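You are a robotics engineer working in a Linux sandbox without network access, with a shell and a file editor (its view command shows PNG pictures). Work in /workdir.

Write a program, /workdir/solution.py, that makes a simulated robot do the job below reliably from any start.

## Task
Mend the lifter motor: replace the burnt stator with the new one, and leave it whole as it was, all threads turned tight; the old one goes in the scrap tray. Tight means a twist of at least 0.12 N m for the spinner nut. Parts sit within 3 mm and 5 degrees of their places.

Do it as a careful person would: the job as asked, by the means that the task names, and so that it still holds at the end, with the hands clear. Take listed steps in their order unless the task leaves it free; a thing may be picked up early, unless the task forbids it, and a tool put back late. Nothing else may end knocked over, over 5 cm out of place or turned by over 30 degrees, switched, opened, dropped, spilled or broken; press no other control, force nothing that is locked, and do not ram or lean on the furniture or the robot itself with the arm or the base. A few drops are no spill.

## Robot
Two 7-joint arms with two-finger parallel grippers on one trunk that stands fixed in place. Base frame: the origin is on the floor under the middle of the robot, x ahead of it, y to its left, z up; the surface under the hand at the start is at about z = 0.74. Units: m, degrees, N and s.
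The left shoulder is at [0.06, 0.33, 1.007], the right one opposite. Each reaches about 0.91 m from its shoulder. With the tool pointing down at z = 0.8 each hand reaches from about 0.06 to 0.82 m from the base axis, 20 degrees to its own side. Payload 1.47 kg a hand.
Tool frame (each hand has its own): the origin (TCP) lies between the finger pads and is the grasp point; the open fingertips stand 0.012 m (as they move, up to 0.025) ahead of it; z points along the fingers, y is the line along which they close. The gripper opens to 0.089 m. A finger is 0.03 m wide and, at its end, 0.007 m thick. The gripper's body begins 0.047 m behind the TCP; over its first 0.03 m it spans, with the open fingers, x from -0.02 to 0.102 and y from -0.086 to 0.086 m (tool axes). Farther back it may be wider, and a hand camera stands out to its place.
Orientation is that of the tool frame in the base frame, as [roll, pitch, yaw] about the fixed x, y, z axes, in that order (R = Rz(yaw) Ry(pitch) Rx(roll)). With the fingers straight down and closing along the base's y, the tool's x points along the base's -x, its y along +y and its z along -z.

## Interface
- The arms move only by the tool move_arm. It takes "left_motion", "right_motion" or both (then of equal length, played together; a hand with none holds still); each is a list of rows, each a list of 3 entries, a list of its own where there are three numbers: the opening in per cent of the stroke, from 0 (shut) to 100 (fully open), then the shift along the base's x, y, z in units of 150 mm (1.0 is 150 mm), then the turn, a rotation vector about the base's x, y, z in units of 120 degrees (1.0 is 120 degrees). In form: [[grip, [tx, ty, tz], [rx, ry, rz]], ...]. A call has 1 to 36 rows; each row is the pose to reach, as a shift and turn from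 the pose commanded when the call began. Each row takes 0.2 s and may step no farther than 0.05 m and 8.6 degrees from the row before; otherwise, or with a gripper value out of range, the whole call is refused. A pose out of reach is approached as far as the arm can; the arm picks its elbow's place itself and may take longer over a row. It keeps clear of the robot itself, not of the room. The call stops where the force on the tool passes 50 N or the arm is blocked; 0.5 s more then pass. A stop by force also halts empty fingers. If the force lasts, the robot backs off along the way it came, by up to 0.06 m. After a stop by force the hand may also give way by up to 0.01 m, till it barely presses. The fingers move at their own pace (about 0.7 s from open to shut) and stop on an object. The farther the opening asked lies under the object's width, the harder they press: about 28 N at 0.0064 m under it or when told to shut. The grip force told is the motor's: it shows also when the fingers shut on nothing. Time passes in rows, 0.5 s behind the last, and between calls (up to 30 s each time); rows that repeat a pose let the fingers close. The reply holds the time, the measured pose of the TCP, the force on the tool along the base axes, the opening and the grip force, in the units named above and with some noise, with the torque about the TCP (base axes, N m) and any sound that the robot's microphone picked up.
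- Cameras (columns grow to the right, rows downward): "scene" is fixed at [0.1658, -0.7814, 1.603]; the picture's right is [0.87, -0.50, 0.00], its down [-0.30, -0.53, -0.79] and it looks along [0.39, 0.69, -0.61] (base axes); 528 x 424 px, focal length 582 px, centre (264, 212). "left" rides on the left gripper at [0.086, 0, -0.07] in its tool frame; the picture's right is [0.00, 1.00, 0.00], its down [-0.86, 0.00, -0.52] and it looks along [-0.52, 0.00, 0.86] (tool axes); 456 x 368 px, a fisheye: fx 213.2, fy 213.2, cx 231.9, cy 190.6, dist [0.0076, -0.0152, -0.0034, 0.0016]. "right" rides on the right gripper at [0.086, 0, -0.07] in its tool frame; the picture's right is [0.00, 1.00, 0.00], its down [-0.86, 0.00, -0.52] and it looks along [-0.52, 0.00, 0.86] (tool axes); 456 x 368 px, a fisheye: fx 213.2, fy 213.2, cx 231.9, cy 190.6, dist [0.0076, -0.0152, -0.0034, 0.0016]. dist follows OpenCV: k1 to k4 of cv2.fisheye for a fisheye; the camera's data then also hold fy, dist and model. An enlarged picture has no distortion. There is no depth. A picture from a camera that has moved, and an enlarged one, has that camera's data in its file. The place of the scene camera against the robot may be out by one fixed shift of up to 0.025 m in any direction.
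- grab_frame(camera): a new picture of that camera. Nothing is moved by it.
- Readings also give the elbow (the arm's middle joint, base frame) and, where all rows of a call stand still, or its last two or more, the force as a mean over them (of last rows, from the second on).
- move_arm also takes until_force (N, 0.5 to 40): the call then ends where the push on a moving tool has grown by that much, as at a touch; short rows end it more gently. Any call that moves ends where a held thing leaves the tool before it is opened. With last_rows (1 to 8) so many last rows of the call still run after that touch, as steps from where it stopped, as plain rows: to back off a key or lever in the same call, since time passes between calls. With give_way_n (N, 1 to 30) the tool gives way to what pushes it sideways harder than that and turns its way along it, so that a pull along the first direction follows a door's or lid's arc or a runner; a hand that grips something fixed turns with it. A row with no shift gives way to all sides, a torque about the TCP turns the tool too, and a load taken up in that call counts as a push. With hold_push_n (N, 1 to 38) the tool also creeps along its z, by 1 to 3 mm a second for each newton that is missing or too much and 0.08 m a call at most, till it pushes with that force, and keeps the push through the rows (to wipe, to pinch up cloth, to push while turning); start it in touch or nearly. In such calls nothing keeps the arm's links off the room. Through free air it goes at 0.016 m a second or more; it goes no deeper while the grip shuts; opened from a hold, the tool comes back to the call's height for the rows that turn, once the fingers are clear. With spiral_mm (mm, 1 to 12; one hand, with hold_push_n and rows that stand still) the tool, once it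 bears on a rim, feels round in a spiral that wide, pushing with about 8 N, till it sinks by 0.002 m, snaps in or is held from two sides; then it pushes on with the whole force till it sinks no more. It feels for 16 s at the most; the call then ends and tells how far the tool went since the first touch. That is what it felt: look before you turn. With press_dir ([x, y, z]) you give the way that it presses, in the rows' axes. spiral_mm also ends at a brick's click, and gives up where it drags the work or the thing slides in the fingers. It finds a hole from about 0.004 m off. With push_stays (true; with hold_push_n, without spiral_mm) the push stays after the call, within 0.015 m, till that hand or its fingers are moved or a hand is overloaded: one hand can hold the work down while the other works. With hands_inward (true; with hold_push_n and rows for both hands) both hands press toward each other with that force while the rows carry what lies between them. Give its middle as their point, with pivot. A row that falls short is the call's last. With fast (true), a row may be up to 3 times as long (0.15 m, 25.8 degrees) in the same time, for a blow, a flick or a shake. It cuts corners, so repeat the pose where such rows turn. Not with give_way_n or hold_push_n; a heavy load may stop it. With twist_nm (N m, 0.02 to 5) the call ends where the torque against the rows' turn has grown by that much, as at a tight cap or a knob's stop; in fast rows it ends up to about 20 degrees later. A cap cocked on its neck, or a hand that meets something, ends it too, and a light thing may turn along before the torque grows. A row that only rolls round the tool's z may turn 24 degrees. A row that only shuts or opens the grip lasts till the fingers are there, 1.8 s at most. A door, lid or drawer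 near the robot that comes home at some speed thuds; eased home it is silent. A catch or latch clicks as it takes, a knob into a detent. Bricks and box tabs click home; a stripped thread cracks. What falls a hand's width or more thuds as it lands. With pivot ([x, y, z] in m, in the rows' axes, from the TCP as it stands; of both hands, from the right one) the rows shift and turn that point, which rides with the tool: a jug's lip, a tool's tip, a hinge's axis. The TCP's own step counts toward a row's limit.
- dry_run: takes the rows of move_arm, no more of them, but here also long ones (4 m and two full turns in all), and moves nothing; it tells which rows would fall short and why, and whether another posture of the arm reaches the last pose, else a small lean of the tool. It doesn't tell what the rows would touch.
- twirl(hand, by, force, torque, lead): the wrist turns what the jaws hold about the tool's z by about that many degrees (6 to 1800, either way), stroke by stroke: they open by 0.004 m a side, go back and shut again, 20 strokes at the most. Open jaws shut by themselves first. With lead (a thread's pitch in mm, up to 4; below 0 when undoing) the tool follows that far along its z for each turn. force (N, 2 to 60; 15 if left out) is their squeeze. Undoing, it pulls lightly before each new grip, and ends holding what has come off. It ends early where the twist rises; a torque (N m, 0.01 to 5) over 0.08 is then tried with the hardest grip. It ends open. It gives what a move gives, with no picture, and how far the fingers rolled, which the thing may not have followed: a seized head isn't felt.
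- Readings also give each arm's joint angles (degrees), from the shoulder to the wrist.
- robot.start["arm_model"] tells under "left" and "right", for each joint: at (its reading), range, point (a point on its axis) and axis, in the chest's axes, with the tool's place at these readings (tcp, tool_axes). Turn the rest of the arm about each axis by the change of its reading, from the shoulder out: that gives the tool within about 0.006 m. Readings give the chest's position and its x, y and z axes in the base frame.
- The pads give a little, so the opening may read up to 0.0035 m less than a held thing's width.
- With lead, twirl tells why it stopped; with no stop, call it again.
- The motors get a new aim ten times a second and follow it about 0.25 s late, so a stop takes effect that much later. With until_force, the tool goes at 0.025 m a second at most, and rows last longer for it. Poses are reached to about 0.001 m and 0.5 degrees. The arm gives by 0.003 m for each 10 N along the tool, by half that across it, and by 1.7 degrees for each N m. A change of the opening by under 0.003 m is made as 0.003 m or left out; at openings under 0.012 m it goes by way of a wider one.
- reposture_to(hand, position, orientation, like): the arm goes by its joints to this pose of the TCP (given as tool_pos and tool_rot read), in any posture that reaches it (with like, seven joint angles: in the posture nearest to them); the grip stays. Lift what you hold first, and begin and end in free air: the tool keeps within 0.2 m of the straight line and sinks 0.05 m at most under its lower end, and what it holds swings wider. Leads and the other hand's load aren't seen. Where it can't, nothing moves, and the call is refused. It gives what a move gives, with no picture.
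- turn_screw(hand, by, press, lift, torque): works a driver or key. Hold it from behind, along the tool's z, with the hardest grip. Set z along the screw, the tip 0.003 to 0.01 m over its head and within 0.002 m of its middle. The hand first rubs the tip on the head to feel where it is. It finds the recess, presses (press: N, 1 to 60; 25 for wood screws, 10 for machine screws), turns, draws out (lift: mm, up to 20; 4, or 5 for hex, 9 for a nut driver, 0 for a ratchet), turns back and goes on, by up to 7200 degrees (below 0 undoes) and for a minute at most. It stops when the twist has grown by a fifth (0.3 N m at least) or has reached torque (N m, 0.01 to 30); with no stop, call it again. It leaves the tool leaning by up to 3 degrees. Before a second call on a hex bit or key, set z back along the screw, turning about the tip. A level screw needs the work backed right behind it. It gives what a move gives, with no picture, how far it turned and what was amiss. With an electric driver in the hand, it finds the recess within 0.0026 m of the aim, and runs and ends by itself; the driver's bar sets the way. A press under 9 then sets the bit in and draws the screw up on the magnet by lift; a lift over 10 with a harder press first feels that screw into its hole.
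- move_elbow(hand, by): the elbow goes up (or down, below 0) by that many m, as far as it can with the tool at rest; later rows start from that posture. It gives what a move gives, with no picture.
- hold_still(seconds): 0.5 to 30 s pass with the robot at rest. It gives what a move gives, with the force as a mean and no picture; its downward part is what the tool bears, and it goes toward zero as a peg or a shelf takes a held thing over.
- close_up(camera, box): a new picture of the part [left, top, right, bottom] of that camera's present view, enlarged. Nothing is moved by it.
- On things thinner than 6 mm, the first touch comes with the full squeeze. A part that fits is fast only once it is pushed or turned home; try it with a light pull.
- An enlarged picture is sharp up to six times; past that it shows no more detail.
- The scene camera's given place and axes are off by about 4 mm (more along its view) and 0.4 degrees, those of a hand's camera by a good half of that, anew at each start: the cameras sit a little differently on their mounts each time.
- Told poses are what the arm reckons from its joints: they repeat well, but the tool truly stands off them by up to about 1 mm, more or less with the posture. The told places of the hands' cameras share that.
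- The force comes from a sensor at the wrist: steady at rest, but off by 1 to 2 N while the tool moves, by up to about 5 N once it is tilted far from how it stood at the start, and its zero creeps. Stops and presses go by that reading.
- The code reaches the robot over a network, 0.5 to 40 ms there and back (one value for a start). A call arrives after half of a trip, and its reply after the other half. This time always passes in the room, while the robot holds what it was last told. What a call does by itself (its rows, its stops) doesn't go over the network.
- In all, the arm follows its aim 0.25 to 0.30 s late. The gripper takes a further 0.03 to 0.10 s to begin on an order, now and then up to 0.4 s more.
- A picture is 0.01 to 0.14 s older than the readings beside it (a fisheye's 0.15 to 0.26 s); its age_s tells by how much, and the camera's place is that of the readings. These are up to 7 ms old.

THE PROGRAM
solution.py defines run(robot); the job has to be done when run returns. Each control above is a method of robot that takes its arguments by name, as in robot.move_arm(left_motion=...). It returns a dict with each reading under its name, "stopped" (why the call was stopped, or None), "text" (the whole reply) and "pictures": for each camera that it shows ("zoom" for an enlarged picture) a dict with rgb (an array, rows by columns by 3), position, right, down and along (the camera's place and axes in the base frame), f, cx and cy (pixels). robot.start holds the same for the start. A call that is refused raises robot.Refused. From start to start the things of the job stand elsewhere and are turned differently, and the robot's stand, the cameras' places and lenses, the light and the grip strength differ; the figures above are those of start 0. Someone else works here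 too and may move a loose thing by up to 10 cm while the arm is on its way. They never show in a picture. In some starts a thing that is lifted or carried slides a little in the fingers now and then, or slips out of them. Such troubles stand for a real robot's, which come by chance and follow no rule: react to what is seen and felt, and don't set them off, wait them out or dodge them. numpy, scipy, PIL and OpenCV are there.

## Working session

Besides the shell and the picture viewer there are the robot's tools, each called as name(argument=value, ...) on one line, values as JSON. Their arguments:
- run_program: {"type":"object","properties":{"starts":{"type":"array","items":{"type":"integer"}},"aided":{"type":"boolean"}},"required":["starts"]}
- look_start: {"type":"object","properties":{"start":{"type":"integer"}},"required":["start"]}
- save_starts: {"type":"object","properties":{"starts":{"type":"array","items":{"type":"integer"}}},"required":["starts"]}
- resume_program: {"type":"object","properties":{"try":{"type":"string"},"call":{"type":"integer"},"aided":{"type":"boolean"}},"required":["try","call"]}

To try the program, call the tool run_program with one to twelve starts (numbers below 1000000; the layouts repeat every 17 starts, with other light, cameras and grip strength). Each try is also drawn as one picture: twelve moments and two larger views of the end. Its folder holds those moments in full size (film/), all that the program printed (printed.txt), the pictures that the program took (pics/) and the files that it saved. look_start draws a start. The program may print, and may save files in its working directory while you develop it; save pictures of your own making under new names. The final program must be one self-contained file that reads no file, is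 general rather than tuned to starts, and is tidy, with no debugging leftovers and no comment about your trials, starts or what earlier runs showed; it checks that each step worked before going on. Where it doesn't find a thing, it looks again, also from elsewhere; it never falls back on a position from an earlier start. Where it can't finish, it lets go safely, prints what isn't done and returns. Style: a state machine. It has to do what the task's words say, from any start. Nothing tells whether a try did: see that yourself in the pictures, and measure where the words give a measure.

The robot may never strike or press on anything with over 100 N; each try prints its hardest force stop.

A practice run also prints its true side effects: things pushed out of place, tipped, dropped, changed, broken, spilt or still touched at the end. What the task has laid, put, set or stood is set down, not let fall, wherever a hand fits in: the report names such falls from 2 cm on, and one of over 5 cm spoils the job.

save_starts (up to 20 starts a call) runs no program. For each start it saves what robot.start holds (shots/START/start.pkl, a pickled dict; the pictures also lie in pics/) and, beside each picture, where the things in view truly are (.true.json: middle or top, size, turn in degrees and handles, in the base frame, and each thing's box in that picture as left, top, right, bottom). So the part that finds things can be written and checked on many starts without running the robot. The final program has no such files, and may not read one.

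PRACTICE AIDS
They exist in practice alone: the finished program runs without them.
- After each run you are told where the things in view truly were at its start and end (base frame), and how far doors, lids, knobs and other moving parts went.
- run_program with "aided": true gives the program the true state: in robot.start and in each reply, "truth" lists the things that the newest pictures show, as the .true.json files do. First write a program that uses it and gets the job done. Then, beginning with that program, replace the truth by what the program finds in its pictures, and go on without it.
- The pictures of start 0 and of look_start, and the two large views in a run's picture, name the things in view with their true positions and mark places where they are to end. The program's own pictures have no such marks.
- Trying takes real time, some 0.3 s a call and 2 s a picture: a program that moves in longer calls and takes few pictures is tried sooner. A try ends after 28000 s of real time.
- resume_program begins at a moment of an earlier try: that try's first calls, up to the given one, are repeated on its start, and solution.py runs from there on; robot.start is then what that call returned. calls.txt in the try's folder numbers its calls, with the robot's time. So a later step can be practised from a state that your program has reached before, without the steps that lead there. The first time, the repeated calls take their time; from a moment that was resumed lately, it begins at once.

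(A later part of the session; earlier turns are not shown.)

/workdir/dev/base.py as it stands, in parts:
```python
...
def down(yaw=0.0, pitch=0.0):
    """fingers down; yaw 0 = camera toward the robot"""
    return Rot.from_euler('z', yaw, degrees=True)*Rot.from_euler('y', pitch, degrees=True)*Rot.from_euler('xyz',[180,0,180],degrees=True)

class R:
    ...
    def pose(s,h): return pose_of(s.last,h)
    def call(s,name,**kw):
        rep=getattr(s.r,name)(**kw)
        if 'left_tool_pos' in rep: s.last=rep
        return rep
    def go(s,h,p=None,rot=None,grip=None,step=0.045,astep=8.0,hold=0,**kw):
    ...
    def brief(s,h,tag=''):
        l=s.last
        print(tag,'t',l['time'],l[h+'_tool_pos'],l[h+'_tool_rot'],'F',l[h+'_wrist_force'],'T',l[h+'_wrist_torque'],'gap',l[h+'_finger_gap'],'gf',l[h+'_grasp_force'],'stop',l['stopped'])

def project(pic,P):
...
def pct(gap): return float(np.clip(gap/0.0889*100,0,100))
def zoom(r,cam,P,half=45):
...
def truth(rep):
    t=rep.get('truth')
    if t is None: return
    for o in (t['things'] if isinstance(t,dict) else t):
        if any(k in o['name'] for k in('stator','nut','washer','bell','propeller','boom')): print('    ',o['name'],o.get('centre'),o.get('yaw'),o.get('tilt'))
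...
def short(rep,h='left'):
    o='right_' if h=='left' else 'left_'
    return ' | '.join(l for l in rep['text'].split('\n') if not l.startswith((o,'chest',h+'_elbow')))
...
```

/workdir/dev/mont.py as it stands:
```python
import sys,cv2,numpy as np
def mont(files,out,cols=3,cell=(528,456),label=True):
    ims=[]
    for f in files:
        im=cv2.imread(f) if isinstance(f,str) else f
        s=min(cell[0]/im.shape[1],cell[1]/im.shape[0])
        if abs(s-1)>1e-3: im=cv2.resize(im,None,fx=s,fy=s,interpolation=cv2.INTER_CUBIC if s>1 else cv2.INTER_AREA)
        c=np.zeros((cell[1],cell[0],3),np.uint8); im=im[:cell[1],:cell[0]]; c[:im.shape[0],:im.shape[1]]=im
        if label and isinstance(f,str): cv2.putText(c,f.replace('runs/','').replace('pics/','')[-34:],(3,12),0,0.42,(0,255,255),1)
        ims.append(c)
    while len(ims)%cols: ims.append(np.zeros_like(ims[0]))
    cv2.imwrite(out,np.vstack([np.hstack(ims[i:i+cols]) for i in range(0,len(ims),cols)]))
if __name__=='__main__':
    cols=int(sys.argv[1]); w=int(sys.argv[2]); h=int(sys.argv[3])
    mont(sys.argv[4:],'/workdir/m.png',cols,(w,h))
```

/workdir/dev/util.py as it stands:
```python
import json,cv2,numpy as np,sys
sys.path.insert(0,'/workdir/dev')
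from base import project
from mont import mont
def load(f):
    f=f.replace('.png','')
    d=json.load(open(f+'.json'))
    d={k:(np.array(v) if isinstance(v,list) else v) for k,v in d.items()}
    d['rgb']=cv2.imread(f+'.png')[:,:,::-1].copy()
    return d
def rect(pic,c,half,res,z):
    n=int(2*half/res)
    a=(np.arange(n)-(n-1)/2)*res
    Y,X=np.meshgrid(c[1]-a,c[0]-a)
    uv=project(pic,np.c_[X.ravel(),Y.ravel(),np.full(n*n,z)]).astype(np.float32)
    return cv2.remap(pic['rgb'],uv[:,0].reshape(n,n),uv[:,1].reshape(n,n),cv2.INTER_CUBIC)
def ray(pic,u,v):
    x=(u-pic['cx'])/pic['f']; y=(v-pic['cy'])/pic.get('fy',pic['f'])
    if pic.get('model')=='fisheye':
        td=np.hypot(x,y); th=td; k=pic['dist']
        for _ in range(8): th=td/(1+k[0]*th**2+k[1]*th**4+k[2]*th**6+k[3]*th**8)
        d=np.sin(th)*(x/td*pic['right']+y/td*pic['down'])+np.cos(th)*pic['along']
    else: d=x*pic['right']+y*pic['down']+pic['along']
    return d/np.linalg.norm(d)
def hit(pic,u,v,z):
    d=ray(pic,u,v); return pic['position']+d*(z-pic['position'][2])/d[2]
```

```bash
cd /workdir; cut -c1-420 runs/007_start6/printed.txt | head -42; P=runs/007_start6/pics; python3 dev/mont.py 5 380 380 $(ls $P/*zoom.png | head -20)
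```

```text
touch t 284.9 [0.6401, 0.1998, 0.7961] [180.0, -0.1, 90.0] F [-0.6, -0.1, 0.8] T [0.01, 0.02, -0.01] gap 0.0 gf 21.3 stop stopped in row 10 (left hand): the force on the tool changed by as much as was asked; the commanded pose now lies on the row's line, as far along as the tool got
time: 286.8 | left_tool_pos: [0.6412, 0.1997, 0.7951] | left_tool_rot: [179.8, 0.0, 90.0] | left_wrist_force: [-13.3, 2.0, 24.8] | left_mean force: [-10.72, 1.63, 20.26] | left_still pressing with: 25 | left_wrist_torque: [0.09, 0.32, 0.0] | left_finger_gap: 0.0 | left_grasp_force: 21.8 | left_joint angles: [25.4, 36.9, -15.2, 96.2, 12.1, 48.4, 95.1] | left joints allow a turn about the tool's z of: [310.0, -100.0] |
time: 292.8 | right_tool_pos: [0.5496, -0.0004, 0.9286] | right_tool_rot: [-180.0, -44.9, 36.7] | right_wrist_force: [1.1, -2.3, 0.0] | right_wrist_torque: [0.23, 0.11, 0.25] | right_finger_gap: 0.0888 | right_grasp_force: 0.1 | right_joint angles: [21.2, 11.9, 22.0, 128.3, 60.0, -8.6, -58.5] | right joints allow a turn about the tool's z of: [260.0, -250.0] | stops so far: 1, the hardest at 50 N
above 294.3 L [0.6419, 0.1993, 0.7962] [-3.6, -0.4, 3.8] R [0.625, 0.1083, 0.8784] [179.8, -44.4, 36.7] [1.1, -2.3, 0.6] 0.058 stopped in row 4 (right hand): the force on the tool passed its limit at 50 N (the readings are from after the stop); the commanded pose is now the measured one None
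down 297.8 L [0.6422, 0.1993, 0.7963] [-3.1, -0.1, 3.9] R [0.6345, 0.126, 0.8093] [-179.6, -45.1, 36.7] [1.1, -2.2, 0.4] 0.058 None None
shut 298.7 L [0.6424, 0.1994, 0.7963] [-2.4, -0.2, 3.8] R [0.6346, 0.1263, 0.8094] [-179.5, -45.2, 36.7] [0.8, -1.8, 0.2] 0.0417 None None
lift 299.7 L [0.6424, 0.1995, 0.7964] [-2.8, -0.1, 4.0] R [0.6346, 0.1265, 0.8098] [180.0, -44.8, 37.2] [-0.4, -1.2, -3.3] 0.0417 None None
lift 300.6 L [0.6424, 0.1995, 0.7974] [-3.5, 0.0, 5.9] R [0.6348, 0.1269, 0.8117] [179.5, -44.6, 37.5] [0.2, 0.3, -8.0] 0.0417 None None
lift 301.7 L [0.6429, 0.1999, 0.796] [0.0, -0.5, 2.3] R [0.636, 0.1255, 0.82] [-179.5, -45.5, 36.5] [-1.2, -1.8, 2.4] 0.0417 None None
lift 302.7 L [0.6429, 0.2, 0.796] [0.0, -0.2, 2.3] R [0.6349, 0.1265, 0.814] [179.6, -45.0, 37.2] [0.4, -1.9, -0.6] 0.0417 None None
lift 304.4 L [0.6428, 0.2, 0.796] [0.2, -0.3, 3.6] R [0.635, 0.1259, 0.8182] [-179.6, -44.9, 36.7] [0.1, -0.8, 0.7] 0.0417 None None
lift 305.4 L [0.6427, 0.2, 0.796] [-0.1, -0.3, 3.6] R [0.6349, 0.1259, 0.8183] [179.8, -45.1, 37.1] [0.8, -1.3, 0.5] 0.0417 None None
lift 307.1 L [0.6427, 0.2, 0.796] [-0.1, -0.3, 3.6] R [0.6356, 0.126, 0.8223] [179.7, -45.1, 37.2] [0.9, -2.0, -0.3] 0.0417 None None
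lift 308.1 L [0.6427, 0.2, 0.796] [-0.1, -0.2, 3.7] R [0.6347, 0.1267, 0.8223] [-179.6, -44.9, 36.7] [1.0, -1.9, -0.4] 0.0417 None None
lift 309.0 L [0.6427, 0.2, 0.796] [-0.1, -0.2, 3.6] R [0.6353, 0.1259, 0.8231] [179.7, -45.1, 37.2] [1.0, -2.0, -0.3] 0.0417 None None
lift 310.0 L [0.6427, 0.2, 0.796] [-0.1, -0.1, 3.5] R [0.6342, 0.1266, 0.8262] [179.7, -45.1, 37.2] [1.0, -2.1, -0.2] 0.0417 None None
lift 310.9 L [0.6427, 0.2, 0.796] [-0.2, -0.2, 3.8] R [0.6354, 0.1261, 0.8264] [-179.6, -44.9, 36.7] [1.1, -2.0, -0.4] 0.0417 None None
lift 311.9 L [0.6427, 0.2, 0.796] [-0.1, -0.2, 3.7] R [0.6356, 0.127, 0.8283] [-179.6, -44.8, 36.7] [1.0, -2.0, -0.4] 0.0417 None None
lift 312.8 L [0.6427, 0.2, 0.796] [-0.2, -0.1, 3.7] R [0.6349, 0.126, 0.8301] [179.7, -45.0, 37.2] [0.9, -2.1, -0.4] 0.0417 None None
lift 313.8 L [0.6427, 0.2, 0.796] [-0.1, -0.2, 3.8] R [0.635, 0.126, 0.831] [179.7, -45.0, 37.2] [0.8, -2.1, -0.5] 0.0417 None None
up 315.3 L [0.6427, 0.2, 0.796] [-0.2, -0.1, 4.0] R [0.6359, 0.1263, 0.8505] [-179.6, -45.1, 36.7] [1.0, -2.1, -0.2] 0.0417 None None
     new stator [0.728, 0.141, 0.761] 150.0 0
     lifter propeller [0.694, 0.129, 0.759] -87.0 0
     propeller washer [0.595, 0.069, 0.757] -90.0 0
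     motor bell [0.642, 0.13, 0.845] -90.0 0
     spinner nut [0.551, 0.071, 0.766] -106.0 0
     burnt stator [0.641, 0.13, 0.785] -89.0 0
     motor boom [0.641, 0.195, 0.774] -90.0 0
put 321.4 L [0.6427, 0.2, 0.7961] [0.5, -0.3, 1.3] R [0.5554, -0.004, 0.7829] [-179.9, -45.2, 36.9] [1.2, -1.9, 0.8] 0.0417 stopped in row 16 (right hand): the force on the tool changed by as much as was asked; the commanded pose now lies on the row's line, as far along as the tool got None
     new stator [0.728, 0.141, 0.761] 150.0 0
     lifter propeller [0.694, 0.129, 0.759] -87.0 0
     propeller washer [0.595, 0.069, 0.757] -90.0 0
     motor bell [0.562, -0.001, 0.777] -90.0 0
     spinner nut [0.551, 0.071, 0.766] -106.0 0
     burnt stator [0.641, 0.13, 0.785] -89.0 0
     motor boom [0.641, 0.195, 0.774] -90.0 0
above 325.3 L [0.643, 0.2002, 0.7967] [0.6, 0.5, 1.3] R [0.6343, 0.1252, 0.8663] [179.8, -45.0, 37.3] [0.1, -2.6, -1.4] 0.0507 None None
down 328.4 L [0.6427, 0.1998, 0.7963] [-0.5, -0.5, 1.3] R [0.6355, 0.1263, 0.8087] [-179.6, -44.8, 36.7] [0.9, -2.1, 0.1] 0.0507 None None
shut 330.1 L [0.6427, 0.1998, 0.7963] [-0.3, -0.5, 0.9] R [0.6355, 0.1262, 0.8085] [-179.6, -44.8, 36.7] [0.7, -1.9, 0.2] 0.0344 None None
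lift 331.1 L [0.6428, 0.1998, 0.7963] [-0.3, -0.3, 0.9] R [0.6352, 0.1262, 0.8091] [179.8, -45.0, 37.2] [0.6, -2.0, 0.2] 0.0344 None None
lift 332.8 L [0.6427, 0.1998, 0.7963] [-0.5, -0.2, 0.8] R [0.6336, 0.1263, 0.8109] [179.8, -45.1, 37.2] [1.9, -2.2, -0.2] 0.0344 None None
lift 333.8 L [0.6427, 0.1998, 0.7963] [-0.2, -0.4, 0.6] R [0.6341, 0.126, 0.8129] [179.8, -45.0, 37.2] [0.6, -2.1, -0.5] 0.0344 None None
```

View /workdir/m.png

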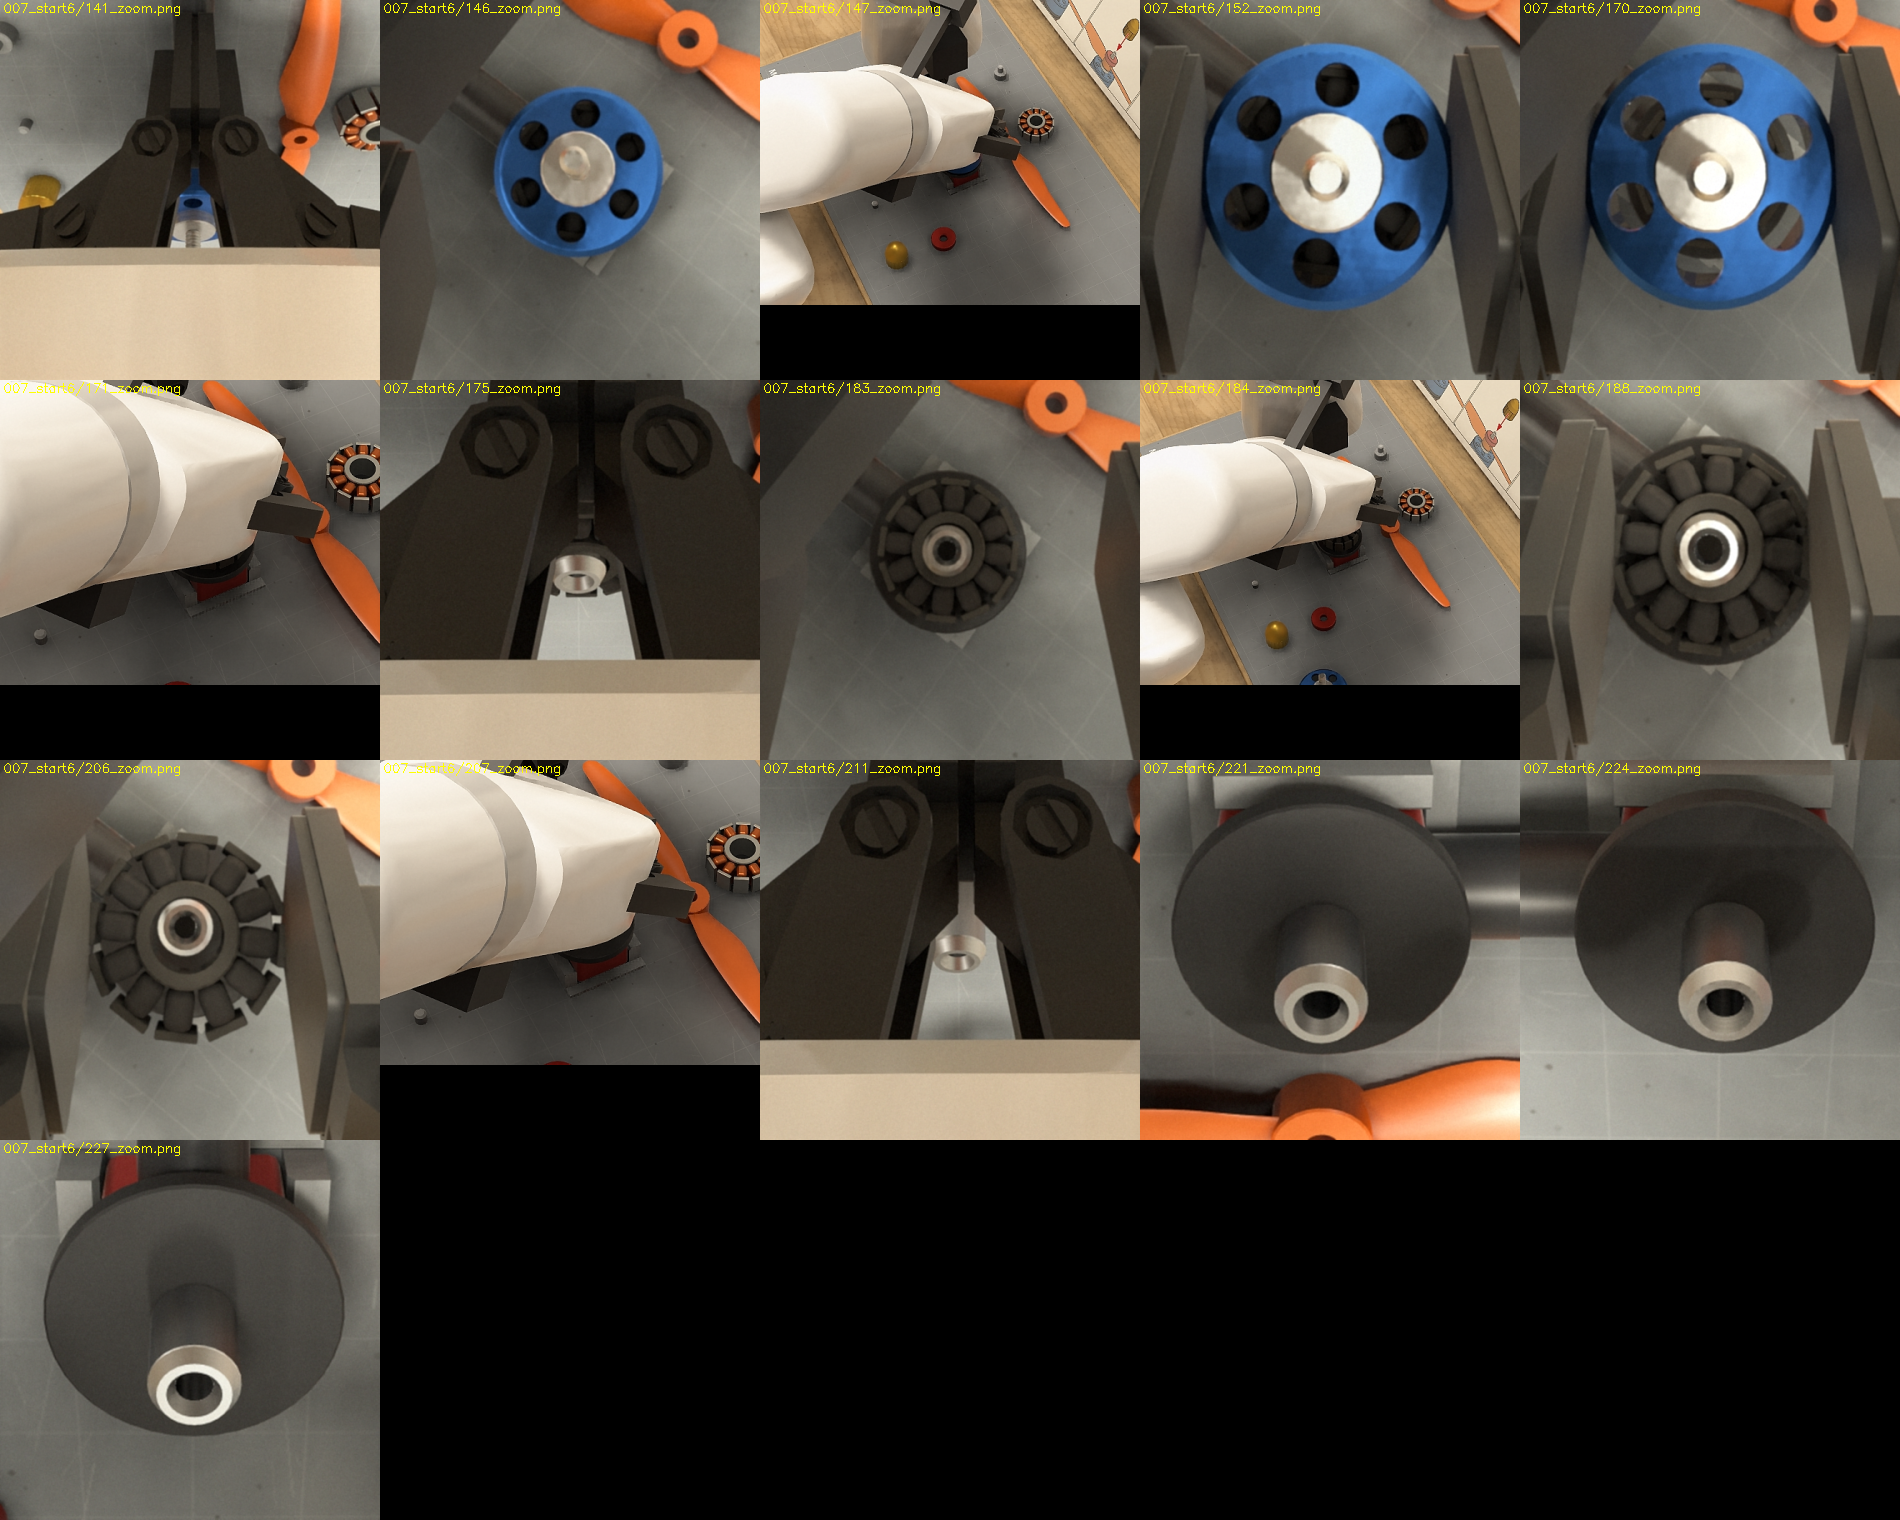

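```bash
cd /workdir; tail -3 runs/007_start6/calls.txt; cat > dev/e6.py <<'EOF'
def run(robot):
    r=R(robot); r.scene=r.call('grab_frame',camera='scene')['pictures']['scene']
    M=np.array([0.641,0.13,0.0]); Z=np.array([0,0,1.]); D=down(-90); h='left'
    def take(P,z,w,Q=D,extra=0.012):
        P=np.array([P[0],P[1],0])
        r.go(h,r.pose(h)[0]*[1,1,0]+0.875*Z,Q); r.go(h,P+0.875*Z,Q)
        r.go(h,P+(z+0.03)*Z,Q,grip=pct(w+extra)); zoom(r,h,P+(z-0.02)*Z,35)
        r.go(h,P+z*Z,Q,until_force=5); r.brief(h,'down')
        r.go(h,grip=0); r.brief(h,'shut'); zoom(r,h,P+(z-0.02)*Z,40)
        r.go(h,P+0.875*Z,Q)
    def insert(z0,z1,w,F,Q=D,release=True):
        r.go(h,M+0.875*Z,Q); r.go(h,M+(z0+0.02)*Z,Q); zoom(r,h,M+(z0-0.02)*Z,45)
        r.go(h,M+z0*Z,Q)
        r.go(h,M+(z1-0.003)*Z,Q,step=0.001,until_force=4); r.brief(h,'in')
        rep=r.go(h,hold=5,hold_push_n=F,spiral_mm=3); print(short(rep))
        zoom(r,h,M+(z1-0.02)*Z,40)
        truth(r.call('grab_frame',camera='scene'))
        if release:
            r.go(h,grip=pct(w+0.012)); r.go(h,M+0.875*Z,Q)
            truth(r.call('grab_frame',camera='scene')); zoom(r,h,M+0.8*Z,35)
    take((0.728,0.141),0.782,0.035,down(0),0.01)
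    insert(0.826,0.806,0.035,10,down(0))
    take((0.562,-0.001),0.783,0.042)
    insert(0.828,0.810,0.042,20)
    take((0.694,0.129),0.780,0.018)
    insert(0.856,0.829,0.018,6)
    take((0.595,0.069),0.780,0.022)
    insert(0.856,0.839,0.022,6)
    take((0.551,0.071),0.781,0.02)
    insert(0.858,0.851,0.02,5,release=False)
EOF
cat dev/base.py dev/e6.py > solution.py
```

```text
204 369.1 s move_arm
205 369.1 s grab_frame
206 369.2 s close_up
```

resume_program(try="007_start6", call=206, aided=true)

```text
start 6: the program ran to its end; ended at 519 s after 121 calls; force stops 1, the hardest at 50 N; side effects: mt nut is still touched; picture: runs/008_start6/film.png
truly, at the start (base frame, m): new stator middle [0.723, 0.141, 0.761], turned 149.0 degrees; lifter propeller middle [0.64, 0.13, 0.808], turned -90.0 degrees; propeller washer middle [0.64, 0.13, 0.816], turned -90.0 degrees; motor bell middle [0.64, 0.13, 0.804], turned -90.0 degrees; spinner nut middle [0.64, 0.13, 0.832], turned -90.0 degrees; burnt stator middle [0.64, 0.13, 0.785], turned -90.0 degrees; scrap tray top [0.67, -0.109, 0.753], turned 133.0 degrees; motor boom middle [0.64, 0.195, 0.774], turned -90.0 degrees; motor repair board middle [0.64, 0.13, 0.755], turned -90.0 degrees; scrap tray middle [0.67, -0.111, 0.761], turned 133.0 degrees
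truly, at the end (base frame, m): new stator middle [0.636, 0.129, 0.785], turned 149.0 degrees; lifter propeller middle [0.69, 0.128, 0.759], turned -87.0 degrees; propeller washer middle [0.726, 0.148, 0.757], turned 30.0 degrees; motor bell middle [0.635, 0.128, 0.804], turned -89.0 degrees; spinner nut middle [0.638, 0.127, 0.84], turned -105.0 degrees; burnt stator middle [0.637, -0.002, 0.761], turned -89.0 degrees; scrap tray top [0.668, -0.112, 0.753], turned 134.0 degrees; motor boom middle [0.636, 0.194, 0.775], turned -90.0 degrees; motor repair board middle [0.637, 0.129, 0.755], turned -90.0 degrees; scrap tray middle [0.668, -0.113, 0.761], turned 134.0 degrees; motor repair leaflet middle [0.912, 0.122, 0.873], turned -89.0 degrees
2] | left_tool_rot: [179.8, 0.4, 90.3] | left_wrist_force: [0.9, -1.6, 6.1] | left_mean force: [-0.59, 0.31, 6.04] | left_wrist_torque: [-0.05, -0.05, 0.02] | left_finger_gap: 0.0221 | left_grasp_force: 27.7 | left_joint angles: [63.6, 56.6, -67.1, 85.6, 53.7, 73.5, 80.6] | left joints allow a turn about the tool's z of: [280.0, -100.0] | the left tool went since the first touch: [-0.0019, -0.0008, -0.0001] | stops so far: 2, the hardest at 50 N
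     new stator [0.637, 0.129, 0.785] 149.0 1
     lifter propeller [0.69, 0.128, 0.759] -87.0 0
     propeller washer [0.64, 0.129, 0.83] -90.0 1
     motor bell [0.636, 0.128, 0.804] -89.0 1
     spinner nut [0.547, 0.069, 0.766] -106.0 0
     burnt stator [0.637, -0.002, 0.761] -89.0 0
     motor boom [0.637, 0.194, 0.775] -90.0 1
     new stator [0.637, 0.129, 0.785] 149.0 0
     lifter propeller [0.69, 0.128, 0.759] -87.0 0
     propeller washer [0.726, 0.148, 0.757] 30.0 180
     motor bell [0.637, 0.128, 0.804] -89.0 0
     spinner nut [0.547, 0.069, 0.766] -106.0 0
     burnt stator [0.637, -0.002, 0.761] -89.0 0
     motor boom [0.637, 0.194, 0.774] -90.0 0
down t 493.1 [0.5508, 0.0702, 0.7804] [-180.0, -0.2, 89.7] F [-0.5, -0.1, 0.1] T [-0.01, -0.06, 0.01] gap 0.0308 gf 0.0 stop None
shut t 494.0 [0.551, 0.0706, 0.7813] [-180.0, -0.2, 89.8] F [-0.2, -0.1, 0.1] T [-0.01, -0.03, 0.0] gap 0.0196 gf 27.9 stop None
in t 501.9 [0.6411, 0.1295, 0.854] [180.0, 0.3, 90.2] F [-0.7, 0.0, 0.7] T [-0.01, -0.05, 0.01] gap 0.0196 gf 28.1 stop stopped in row 9 (left hand): the force on the tool changed by as much as was asked; the commanded pose now lies on the row's line, as far along as the tool got
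time: 519.1 | left_tool_pos: [0.6384, 0.1285, 0.8543] | left_tool_rot: [179.6, -0.1, 89.8] | left_wrist_force: [0.8, 0.0, 4.8] | left_mean force: [-0.25, 0.16, 4.95] | left_wrist_torque: [0.0, -0.03, 0.0] | left_finger_gap: 0.0196 | left_grasp_force: 27.2 | left_joint angles: [63.0, 53.9, -64.0, 86.3, 49.8, 71.2, 81.8] | left joints allow a turn about the tool's z of: [280.0, -100.0] | the left tool went since the first touch: [-0.0026, -0.0013, 0.0004] | stops so far: 2, the hardest at 50 N
     new stator [0.636, 0.129, 0.785] 149.0 2
     lifter propeller [0.69, 0.128, 0.759] -87.0 0
     propeller washer [0.726, 0.148, 0.757] 30.0 180
     motor bell [0.635, 0.128, 0.804] -89.0 2
     spinner nut [0.638, 0.127, 0.84] -105.0 0
     burnt stator [0.637, -0.002, 0.761] -89.0 0
     motor boom [0.636, 0.194, 0.775] -90.0 2
```

```bash
cd /workdir; cut -c1-620 runs/008_start6/printed.txt | grep -v -E "^     (burnt|motor boom)"; P=runs/008_start6/pics; python3 dev/mont.py 5 380 380 $(ls $P/*zoom.png | head -25)
```

```text
down t 376.2 [0.7277, 0.1407, 0.7814] [-180.0, -0.1, -179.9] F [-0.3, -0.3, 0.0] T [0.04, -0.04, 0.0] gap 0.0448 gf 0.1 stop None
shut t 377.4 [0.7278, 0.1405, 0.7816] [-180.0, -0.1, -179.9] F [-0.3, -0.7, 0.4] T [0.06, -0.07, 0.0] gap 0.0347 gf 28.2 stop None
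in t 386.6 [0.6412, 0.1294, 0.8055] [179.9, -0.2, 179.9] F [-0.3, -0.2, 0.5] T [0.01, -0.05, 0.0] gap 0.0347 gf 28.0 stop stopped in row 24 (left hand): the force on the tool changed by as much as was asked; the commanded pose now lies on the row's line, as far along as the tool got
time: 394.2 | left_tool_pos: [0.6379, 0.1292, 0.8051] | left_tool_rot: [179.9, 1.0, 179.9] | left_wrist_force: [-0.9, -0.4, 1.4] | left_mean force: [-1.86, -0.18, 7.23] | left_wrist_torque: [0.0, 0.0, 0.01] | left_finger_gap: 0.0347 | left_grasp_force: 27.8 | left_joint angles: [68.6, 73.4, -79.8, 87.4, 73.0, 80.0, 163.9] | left joints allow a turn about the tool's z of: [360.0, -10.0] | the left tool went since the first touch: [-0.0032, -0.0003, -0.0002] | stops so far: 2, the hardest at 50 N | stopped in row 6 (left hand): it sank and bears again, or is held from two sides; the commanded pose is now the measur
     new stator [0.638, 0.129, 0.785] 149.0 1
     lifter propeller [0.692, 0.129, 0.759] -87.0 0
     propeller washer [0.593, 0.069, 0.757] -90.0 0
     motor bell [0.56, -0.001, 0.777] -90.0 0
     spinner nut [0.549, 0.07, 0.766] -106.0 0
     new stator [0.638, 0.129, 0.785] 149.0 0
     lifter propeller [0.692, 0.129, 0.759] -87.0 0
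     propeller washer [0.593, 0.069, 0.757] -90.0 0
     motor bell [0.56, -0.001, 0.777] -90.0 0
     spinner nut [0.549, 0.07, 0.766] -106.0 0
down t 403.8 [0.562, -0.0008, 0.7829] [-179.8, 0.1, 90.1] F [-0.2, -0.2, 0.0] T [0.02, -0.03, 0.0] gap 0.0535 gf 0.1 stop None
shut t 405.3 [0.5619, -0.0009, 0.7833] [-179.8, 0.1, 89.9] F [-0.4, -0.1, 0.0] T [0.0, -0.06, 0.0] gap 0.042 gf 28.1 stop None
in t 413.8 [0.6397, 0.1297, 0.8121] [-179.9, 0.1, 89.9] F [-1.5, -0.5, 0.1] T [0.04, 0.0, 0.0] gap 0.042 gf 27.9 stop stopped in row 19 (left hand): the force on the tool changed by as much as was asked; the commanded pose now lies on the row's line, as far along as the tool got
time: 422.9 | left_tool_pos: [0.636, 0.1287, 0.8042] | left_tool_rot: [178.2, -0.1, 90.2] | left_wrist_force: [-1.1, -0.1, 1.2] | left_mean force: [-2.31, 0.16, 9.07] | left_wrist_torque: [-0.09, 0.0, 0.0] | left_finger_gap: 0.042 | left_grasp_force: 27.8 | left_joint angles: [67.7, 65.3, -71.4, 89.5, 64.3, 71.6, 76.2] | left joints allow a turn about the tool's z of: [310.0, -100.0] | the left tool went since the first touch: [-0.0043, -0.0008, -0.0074] | heard: snap | stops so far: 2, the hardest at 50 N | stopped in row 6 (left hand): it sank and bears again, or is held from two sides; the commanded pose is no
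     new stator [0.637, 0.129, 0.785] 149.0 1
     lifter propeller [0.69, 0.128, 0.759] -87.0 0
     propeller washer [0.591, 0.068, 0.757] -90.0 0
     motor bell [0.636, 0.128, 0.804] -89.0 1
     spinner nut [0.547, 0.069, 0.766] -106.0 0
     new stator [0.638, 0.129, 0.785] 149.0 0
     lifter propeller [0.69, 0.128, 0.759] -87.0 0
     propeller washer [0.591, 0.068, 0.757] -90.0 0
     motor bell [0.637, 0.129, 0.804] -89.0 0
     spinner nut [0.547, 0.069, 0.766] -106.0 0
down t 429.3 [0.6944, 0.129, 0.7901] [179.9, -0.1, 90.1] F [0.0, 0.5, 0.6] T [-0.03, 0.0, -0.02] gap 0.03 gf 0.0 stop stopped in row 1 (left hand): the force on the tool changed by as much as was asked; the commanded pose now lies on the row's line, as far along as the tool got
shut t 430.5 [0.6944, 0.1289, 0.7901] [179.9, -0.1, 90.1] F [-0.3, 0.0, 0.3] T [0.0, -0.03, 0.0] gap 0.0 gf 22.2 stop None
in t 436.5 [0.6415, 0.1304, 0.8515] [180.0, -0.1, 90.2] F [-0.8, -0.1, 0.6] T [0.01, -0.05, 0.0] gap 0.0 gf 22.2 stop stopped in row 9 (left hand): the force on the tool changed by as much as was asked; the commanded pose now lies on the row's line, as far along as the tool got
time: 453.6 | left_tool_pos: [0.6419, 0.1306, 0.8514] | left_tool_rot: [-179.8, 0.3, 90.8] | left_wrist_force: [-2.0, -3.8, 7.4] | left_mean force: [-0.64, -0.06, 6.11] | left_wrist_torque: [-0.09, 0.0, 0.03] | left_finger_gap: 0.0 | left_grasp_force: 21.9 | left_joint angles: [63.8, 59.4, -69.9, 84.4, 56.8, 76.1, 80.0] | left joints allow a turn about the tool's z of: [280.0, -100.0] | the left tool went since the first touch: [0.0002, 0.0004, 0.0] | stops so far: 2, the hardest at 50 N
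     new stator [0.638, 0.129, 0.785] 149.0 1
     lifter propeller [0.69, 0.128, 0.759] -87.0 0
     propeller washer [0.591, 0.068, 0.757] -90.0 0
     motor bell [0.638, 0.129, 0.804] -89.0 1
     spinner nut [0.547, 0.069, 0.766] -106.0 0
     new stator [0.638, 0.129, 0.785] 150.0 0
     lifter propeller [0.69, 0.128, 0.759] -87.0 0
     propeller washer [0.591, 0.068, 0.757] -90.0 0
     motor bell [0.637, 0.129, 0.804] -89.0 0
     spinner nut [0.547, 0.069, 0.766] -106.0 0
down t 460.5 [0.5945, 0.0683, 0.7796] [180.0, 0.0, 89.9] F [-0.3, 0.1, -0.2] T [-0.03, -0.03, 0.01] gap 0.0339 gf 0.0 stop None
shut t 461.5 [0.5947, 0.0685, 0.7805] [179.9, 0.0, 89.9] F [-0.5, 0.0, 0.1] T [-0.02, -0.07, 0.0] gap 0.0221 gf 27.9 stop None
in t 468.7 [0.6414, 0.13, 0.853] [179.9, -0.1, 90.3] F [-0.6, 0.0, 0.7] T [0.0, -0.03, 0.01] gap 0.0221 gf 28.1 stop stopped in row 7 (left hand): the force on the tool changed by as much as was asked; the commanded pose now lies on the row's line, as far along as the tool got
time: 485.9 | left_tool_pos: [0.6402, 0.1295, 0.8532] | left_tool_rot: [179.8, 0.4, 90.3] | left_wrist_force: [0.9, -1.6, 6.1] | left_mean force: [-0.59, 0.31, 6.04] | left_wrist_torque: [-0.05, -0.05, 0.02] | left_finger_gap: 0.0221 | left_grasp_force: 27.7 | left_joint angles: [63.6, 56.6, -67.1, 85.6, 53.7, 73.5, 80.6] | left joints allow a turn about the tool's z of: [280.0, -100.0] | the left tool went since the first touch: [-0.0019, -0.0008, -0.0001] | stops so far: 2, the hardest at 50 N
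     new stator [0.637, 0.129, 0.785] 149.0 1
     lifter propeller [0.69, 0.128, 0.759] -87.0 0
     propeller washer [0.64, 0.129, 0.83] -90.0 1
     motor bell [0.636, 0.128, 0.804] -89.0 1
     spinner nut [0.547, 0.069, 0.766] -106.0 0
     new stator [0.637, 0.129, 0.785] 149.0 0
     lifter propeller [0.69, 0.128, 0.759] -87.0 0
     propeller washer [0.726, 0.148, 0.757] 30.0 180
     motor bell [0.637, 0.128, 0.804] -89.0 0
     spinner nut [0.547, 0.069, 0.766] -106.0 0
down t 493.1 [0.5508, 0.0702, 0.7804] [-180.0, -0.2, 89.7] F [-0.5, -0.1, 0.1] T [-0.01, -0.06, 0.01] gap 0.0308 gf 0.0 stop None
shut t 494.0 [0.551, 0.0706, 0.7813] [-180.0, -0.2, 89.8] F [-0.2, -0.1, 0.1] T [-0.01, -0.03, 0.0] gap 0.0196 gf 27.9 stop None
in t 501.9 [0.6411, 0.1295, 0.854] [180.0, 0.3, 90.2] F [-0.7, 0.0, 0.7] T [-0.01, -0.05, 0.01] gap 0.0196 gf 28.1 stop stopped in row 9 (left hand): the force on the tool changed by as much as was asked; the commanded pose now lies on the row's line, as far along as the tool got
time: 519.1 | left_tool_pos: [0.6384, 0.1285, 0.8543] | left_tool_rot: [179.6, -0.1, 89.8] | left_wrist_force: [0.8, 0.0, 4.8] | left_mean force: [-0.25, 0.16, 4.95] | left_wrist_torque: [0.0, -0.03, 0.0] | left_finger_gap: 0.0196 | left_grasp_force: 27.2 | left_joint angles: [63.0, 53.9, -64.0, 86.3, 49.8, 71.2, 81.8] | left joints allow a turn about the tool's z of: [280.0, -100.0] | the left tool went since the first touch: [-0.0026, -0.0013, 0.0004] | stops so far: 2, the hardest at 50 N
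     new stator [0.636, 0.129, 0.785] 149.0 2
     lifter propeller [0.69, 0.128, 0.759] -87.0 0
     propeller washer [0.726, 0.148, 0.757] 30.0 180
     motor bell [0.635, 0.128, 0.804] -89.0 2
     spinner nut [0.638, 0.127, 0.84] -105.0 0
```

View /workdir/m.png

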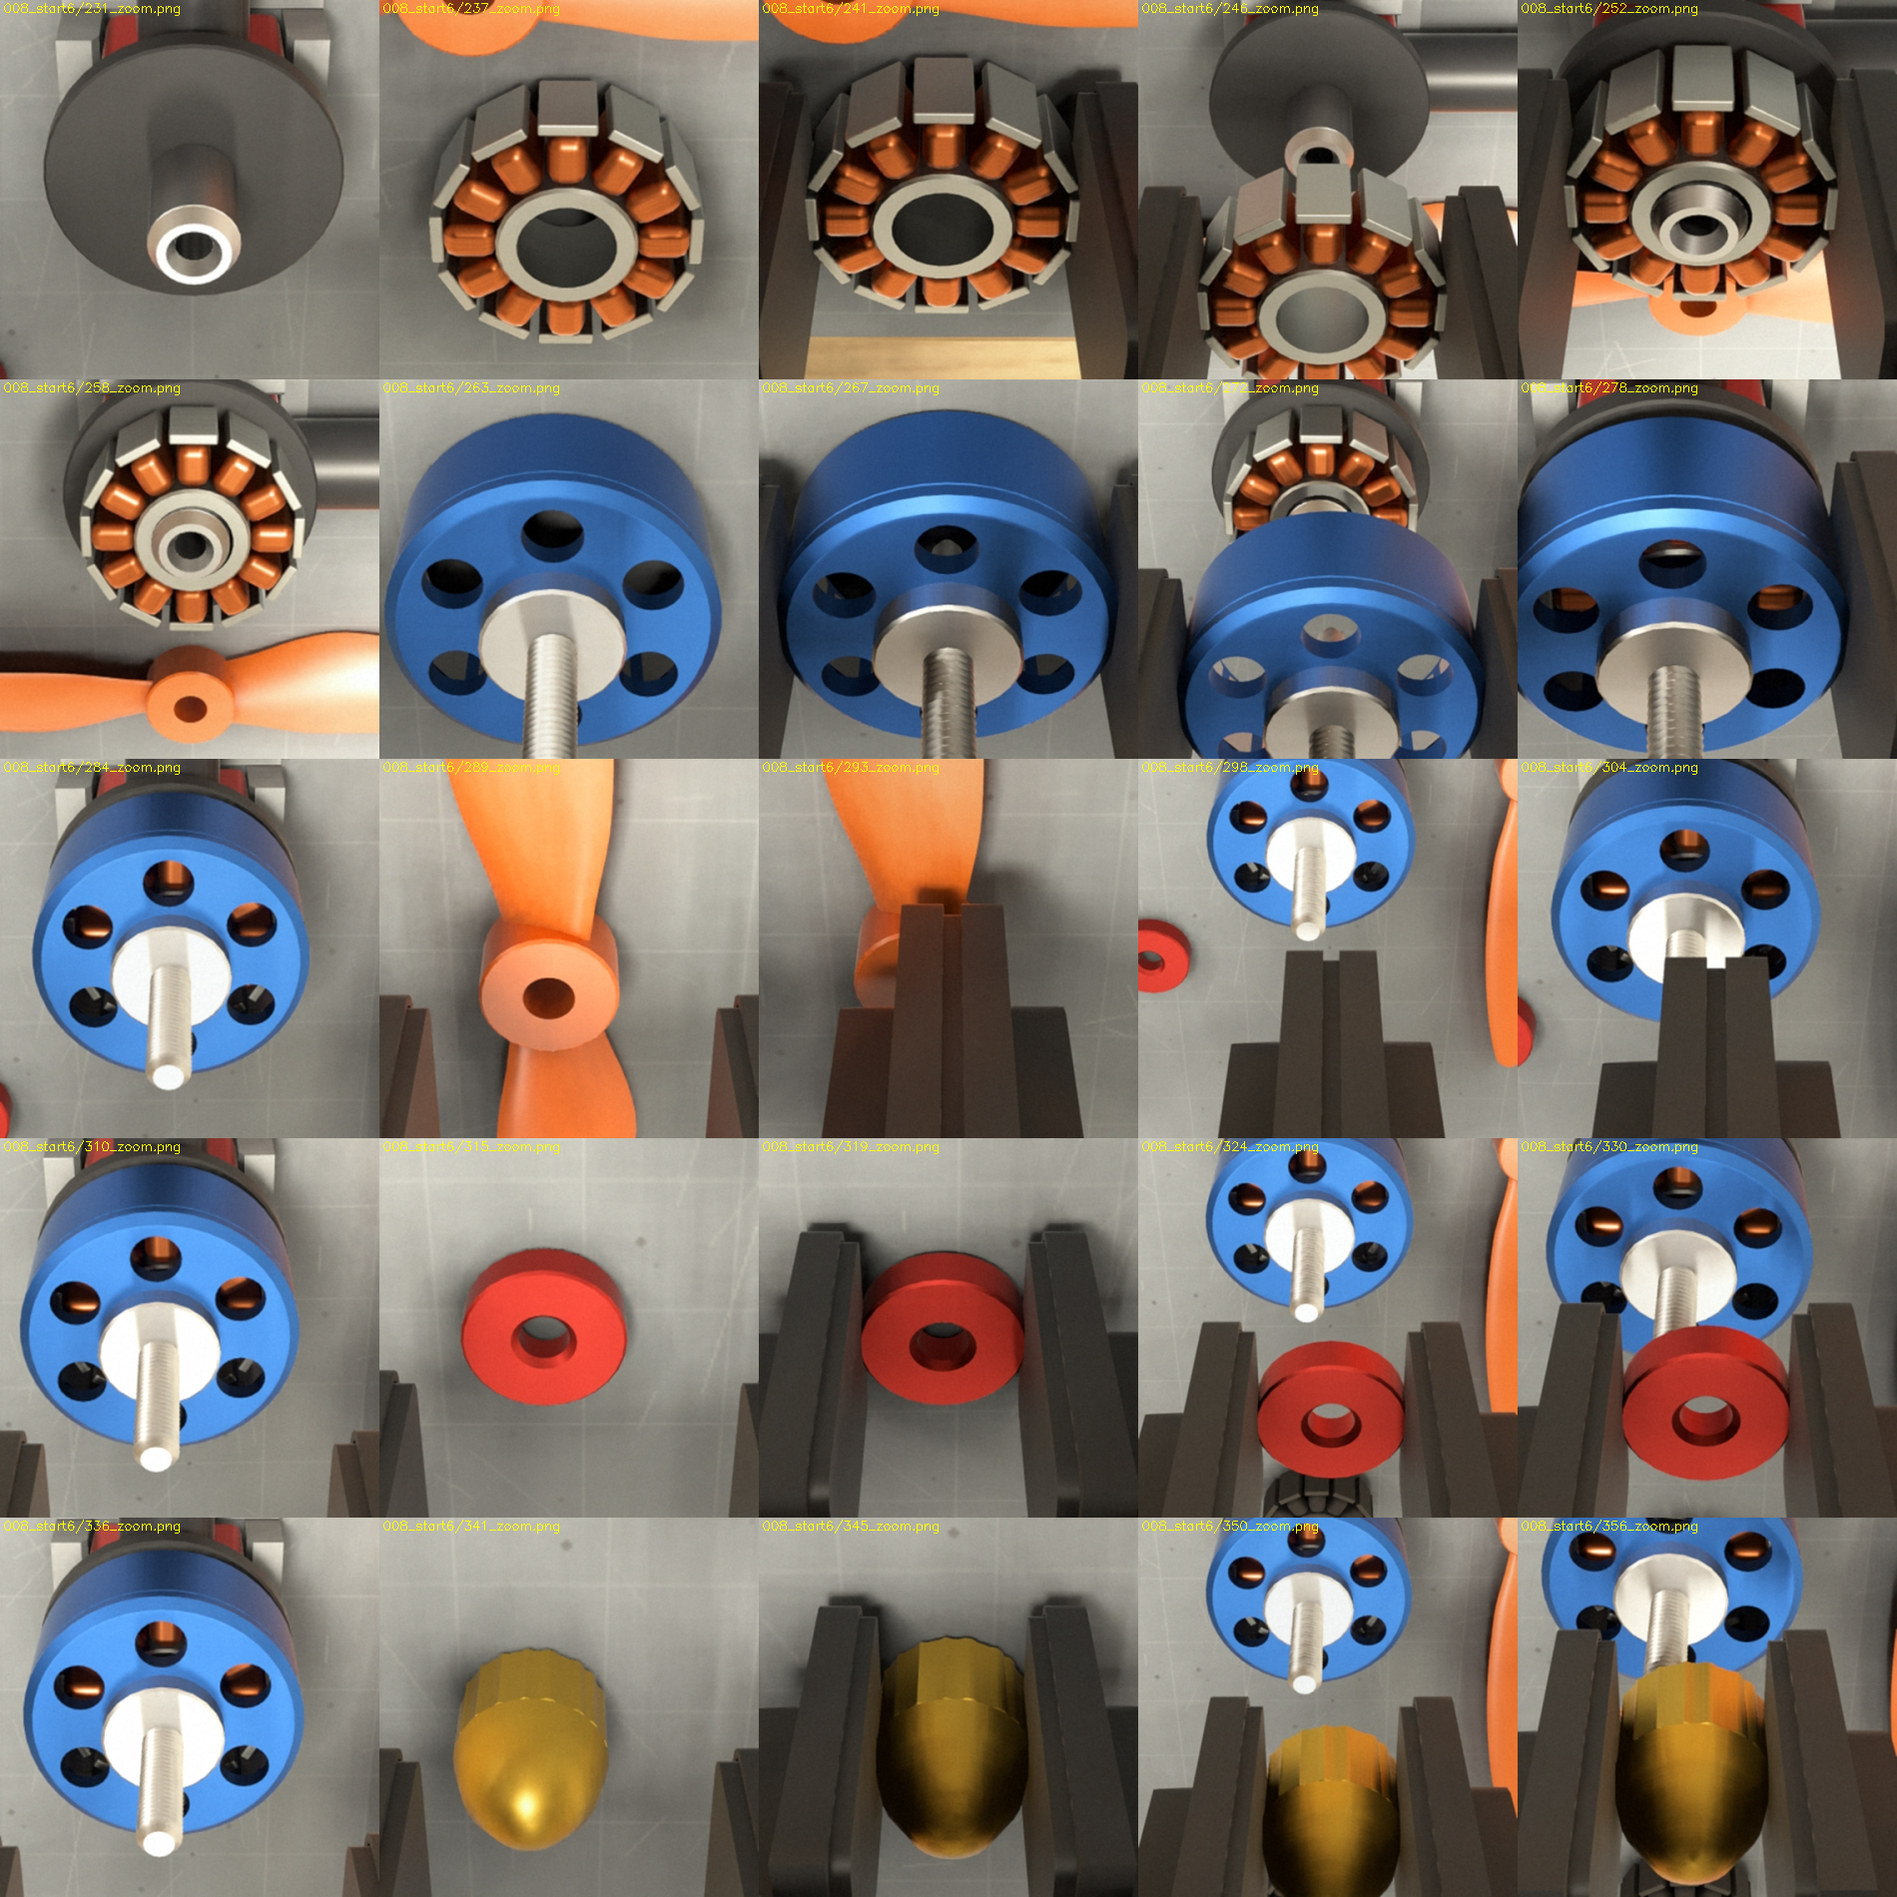

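```bash
cd /workdir; cat > dev/meas.py <<'EOF'
import sys; sys.path.insert(0,'/workdir/dev')
from util import *
def big(f,s=2,crop=None):
    im=cv2.imread(f); im=cv2.resize(im,None,fx=s,fy=s,interpolation=cv2.INTER_CUBIC); return im
def circ(im,p,c,r,s=2,col=(0,255,0)):
    a=np.linspace(0,2*np.pi,60,endpoint=False)
    uv=project(p,np.array(c)+r*np.c_[np.cos(a),np.sin(a),0*a])
    for u,v in (uv+0.5)*s-0.5: cv2.circle(im,(int(round(u)),int(round(v))),1,col,-1)
ims=[]
for f,M,rings in [('006_start6/pics/133_zoom',(0.64,0.13),[(21,781),(21,798),(19.5,800),(9,803),(3,826),(2.2,827)]),
   ('008_start6/pics/263_zoom',(0.56,-0.001),[(21,754),(21,771),(19.5,773),(9,776)]),
   ('008_start6/pics/237_zoom',(0.728,0.141),[(17.5,754),(17.5,768),(9,768),(6.5,768)]),
   ('007_start6/pics/227_zoom',(0.641,0.13),[(21,778),(6,793),(4.7,795),(3,795)]),
   ('008_start6/pics/315_zoom',(0.591,0.068),[(11,754),(11,760),(4.2,760)]),
   ('008_start6/pics/341_zoom',(0.547,0.069),[(10,754),(10,765),(3,778)])]:
    p=load('runs/'+f); im=big('runs/'+f+'.png',1.4); print(f,p['f'],p['cx'],p['cy'],p['position'])
    for r,z in rings: circ(im,p,[M[0],M[1],z/1000],r/1000,1.4)
    ims.append(im)
mont(ims,'m.png',3,(638,638))
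EOF
python3 dev/meas.py
```

```text
006_start6/pics/133_zoom 1043.7 227.5 262.2 [0.639  0.2155 0.9406]
008_start6/pics/263_zoom 1350.3 233.7 126.3 [0.5628 0.0845 0.8831]
008_start6/pics/237_zoom 1352.8 227.4 133.2 [0.6421 0.1402 0.8839]
007_start6/pics/227_zoom 1355.3 233.7 166.0 [0.6407 0.2146 0.9105]
008_start6/pics/315_zoom 1350.3 240.3 119.7 [0.596  0.1553 0.8799]
008_start6/pics/341_zoom 1350.3 227.0 119.7 [0.5509 0.1568 0.8815]
```

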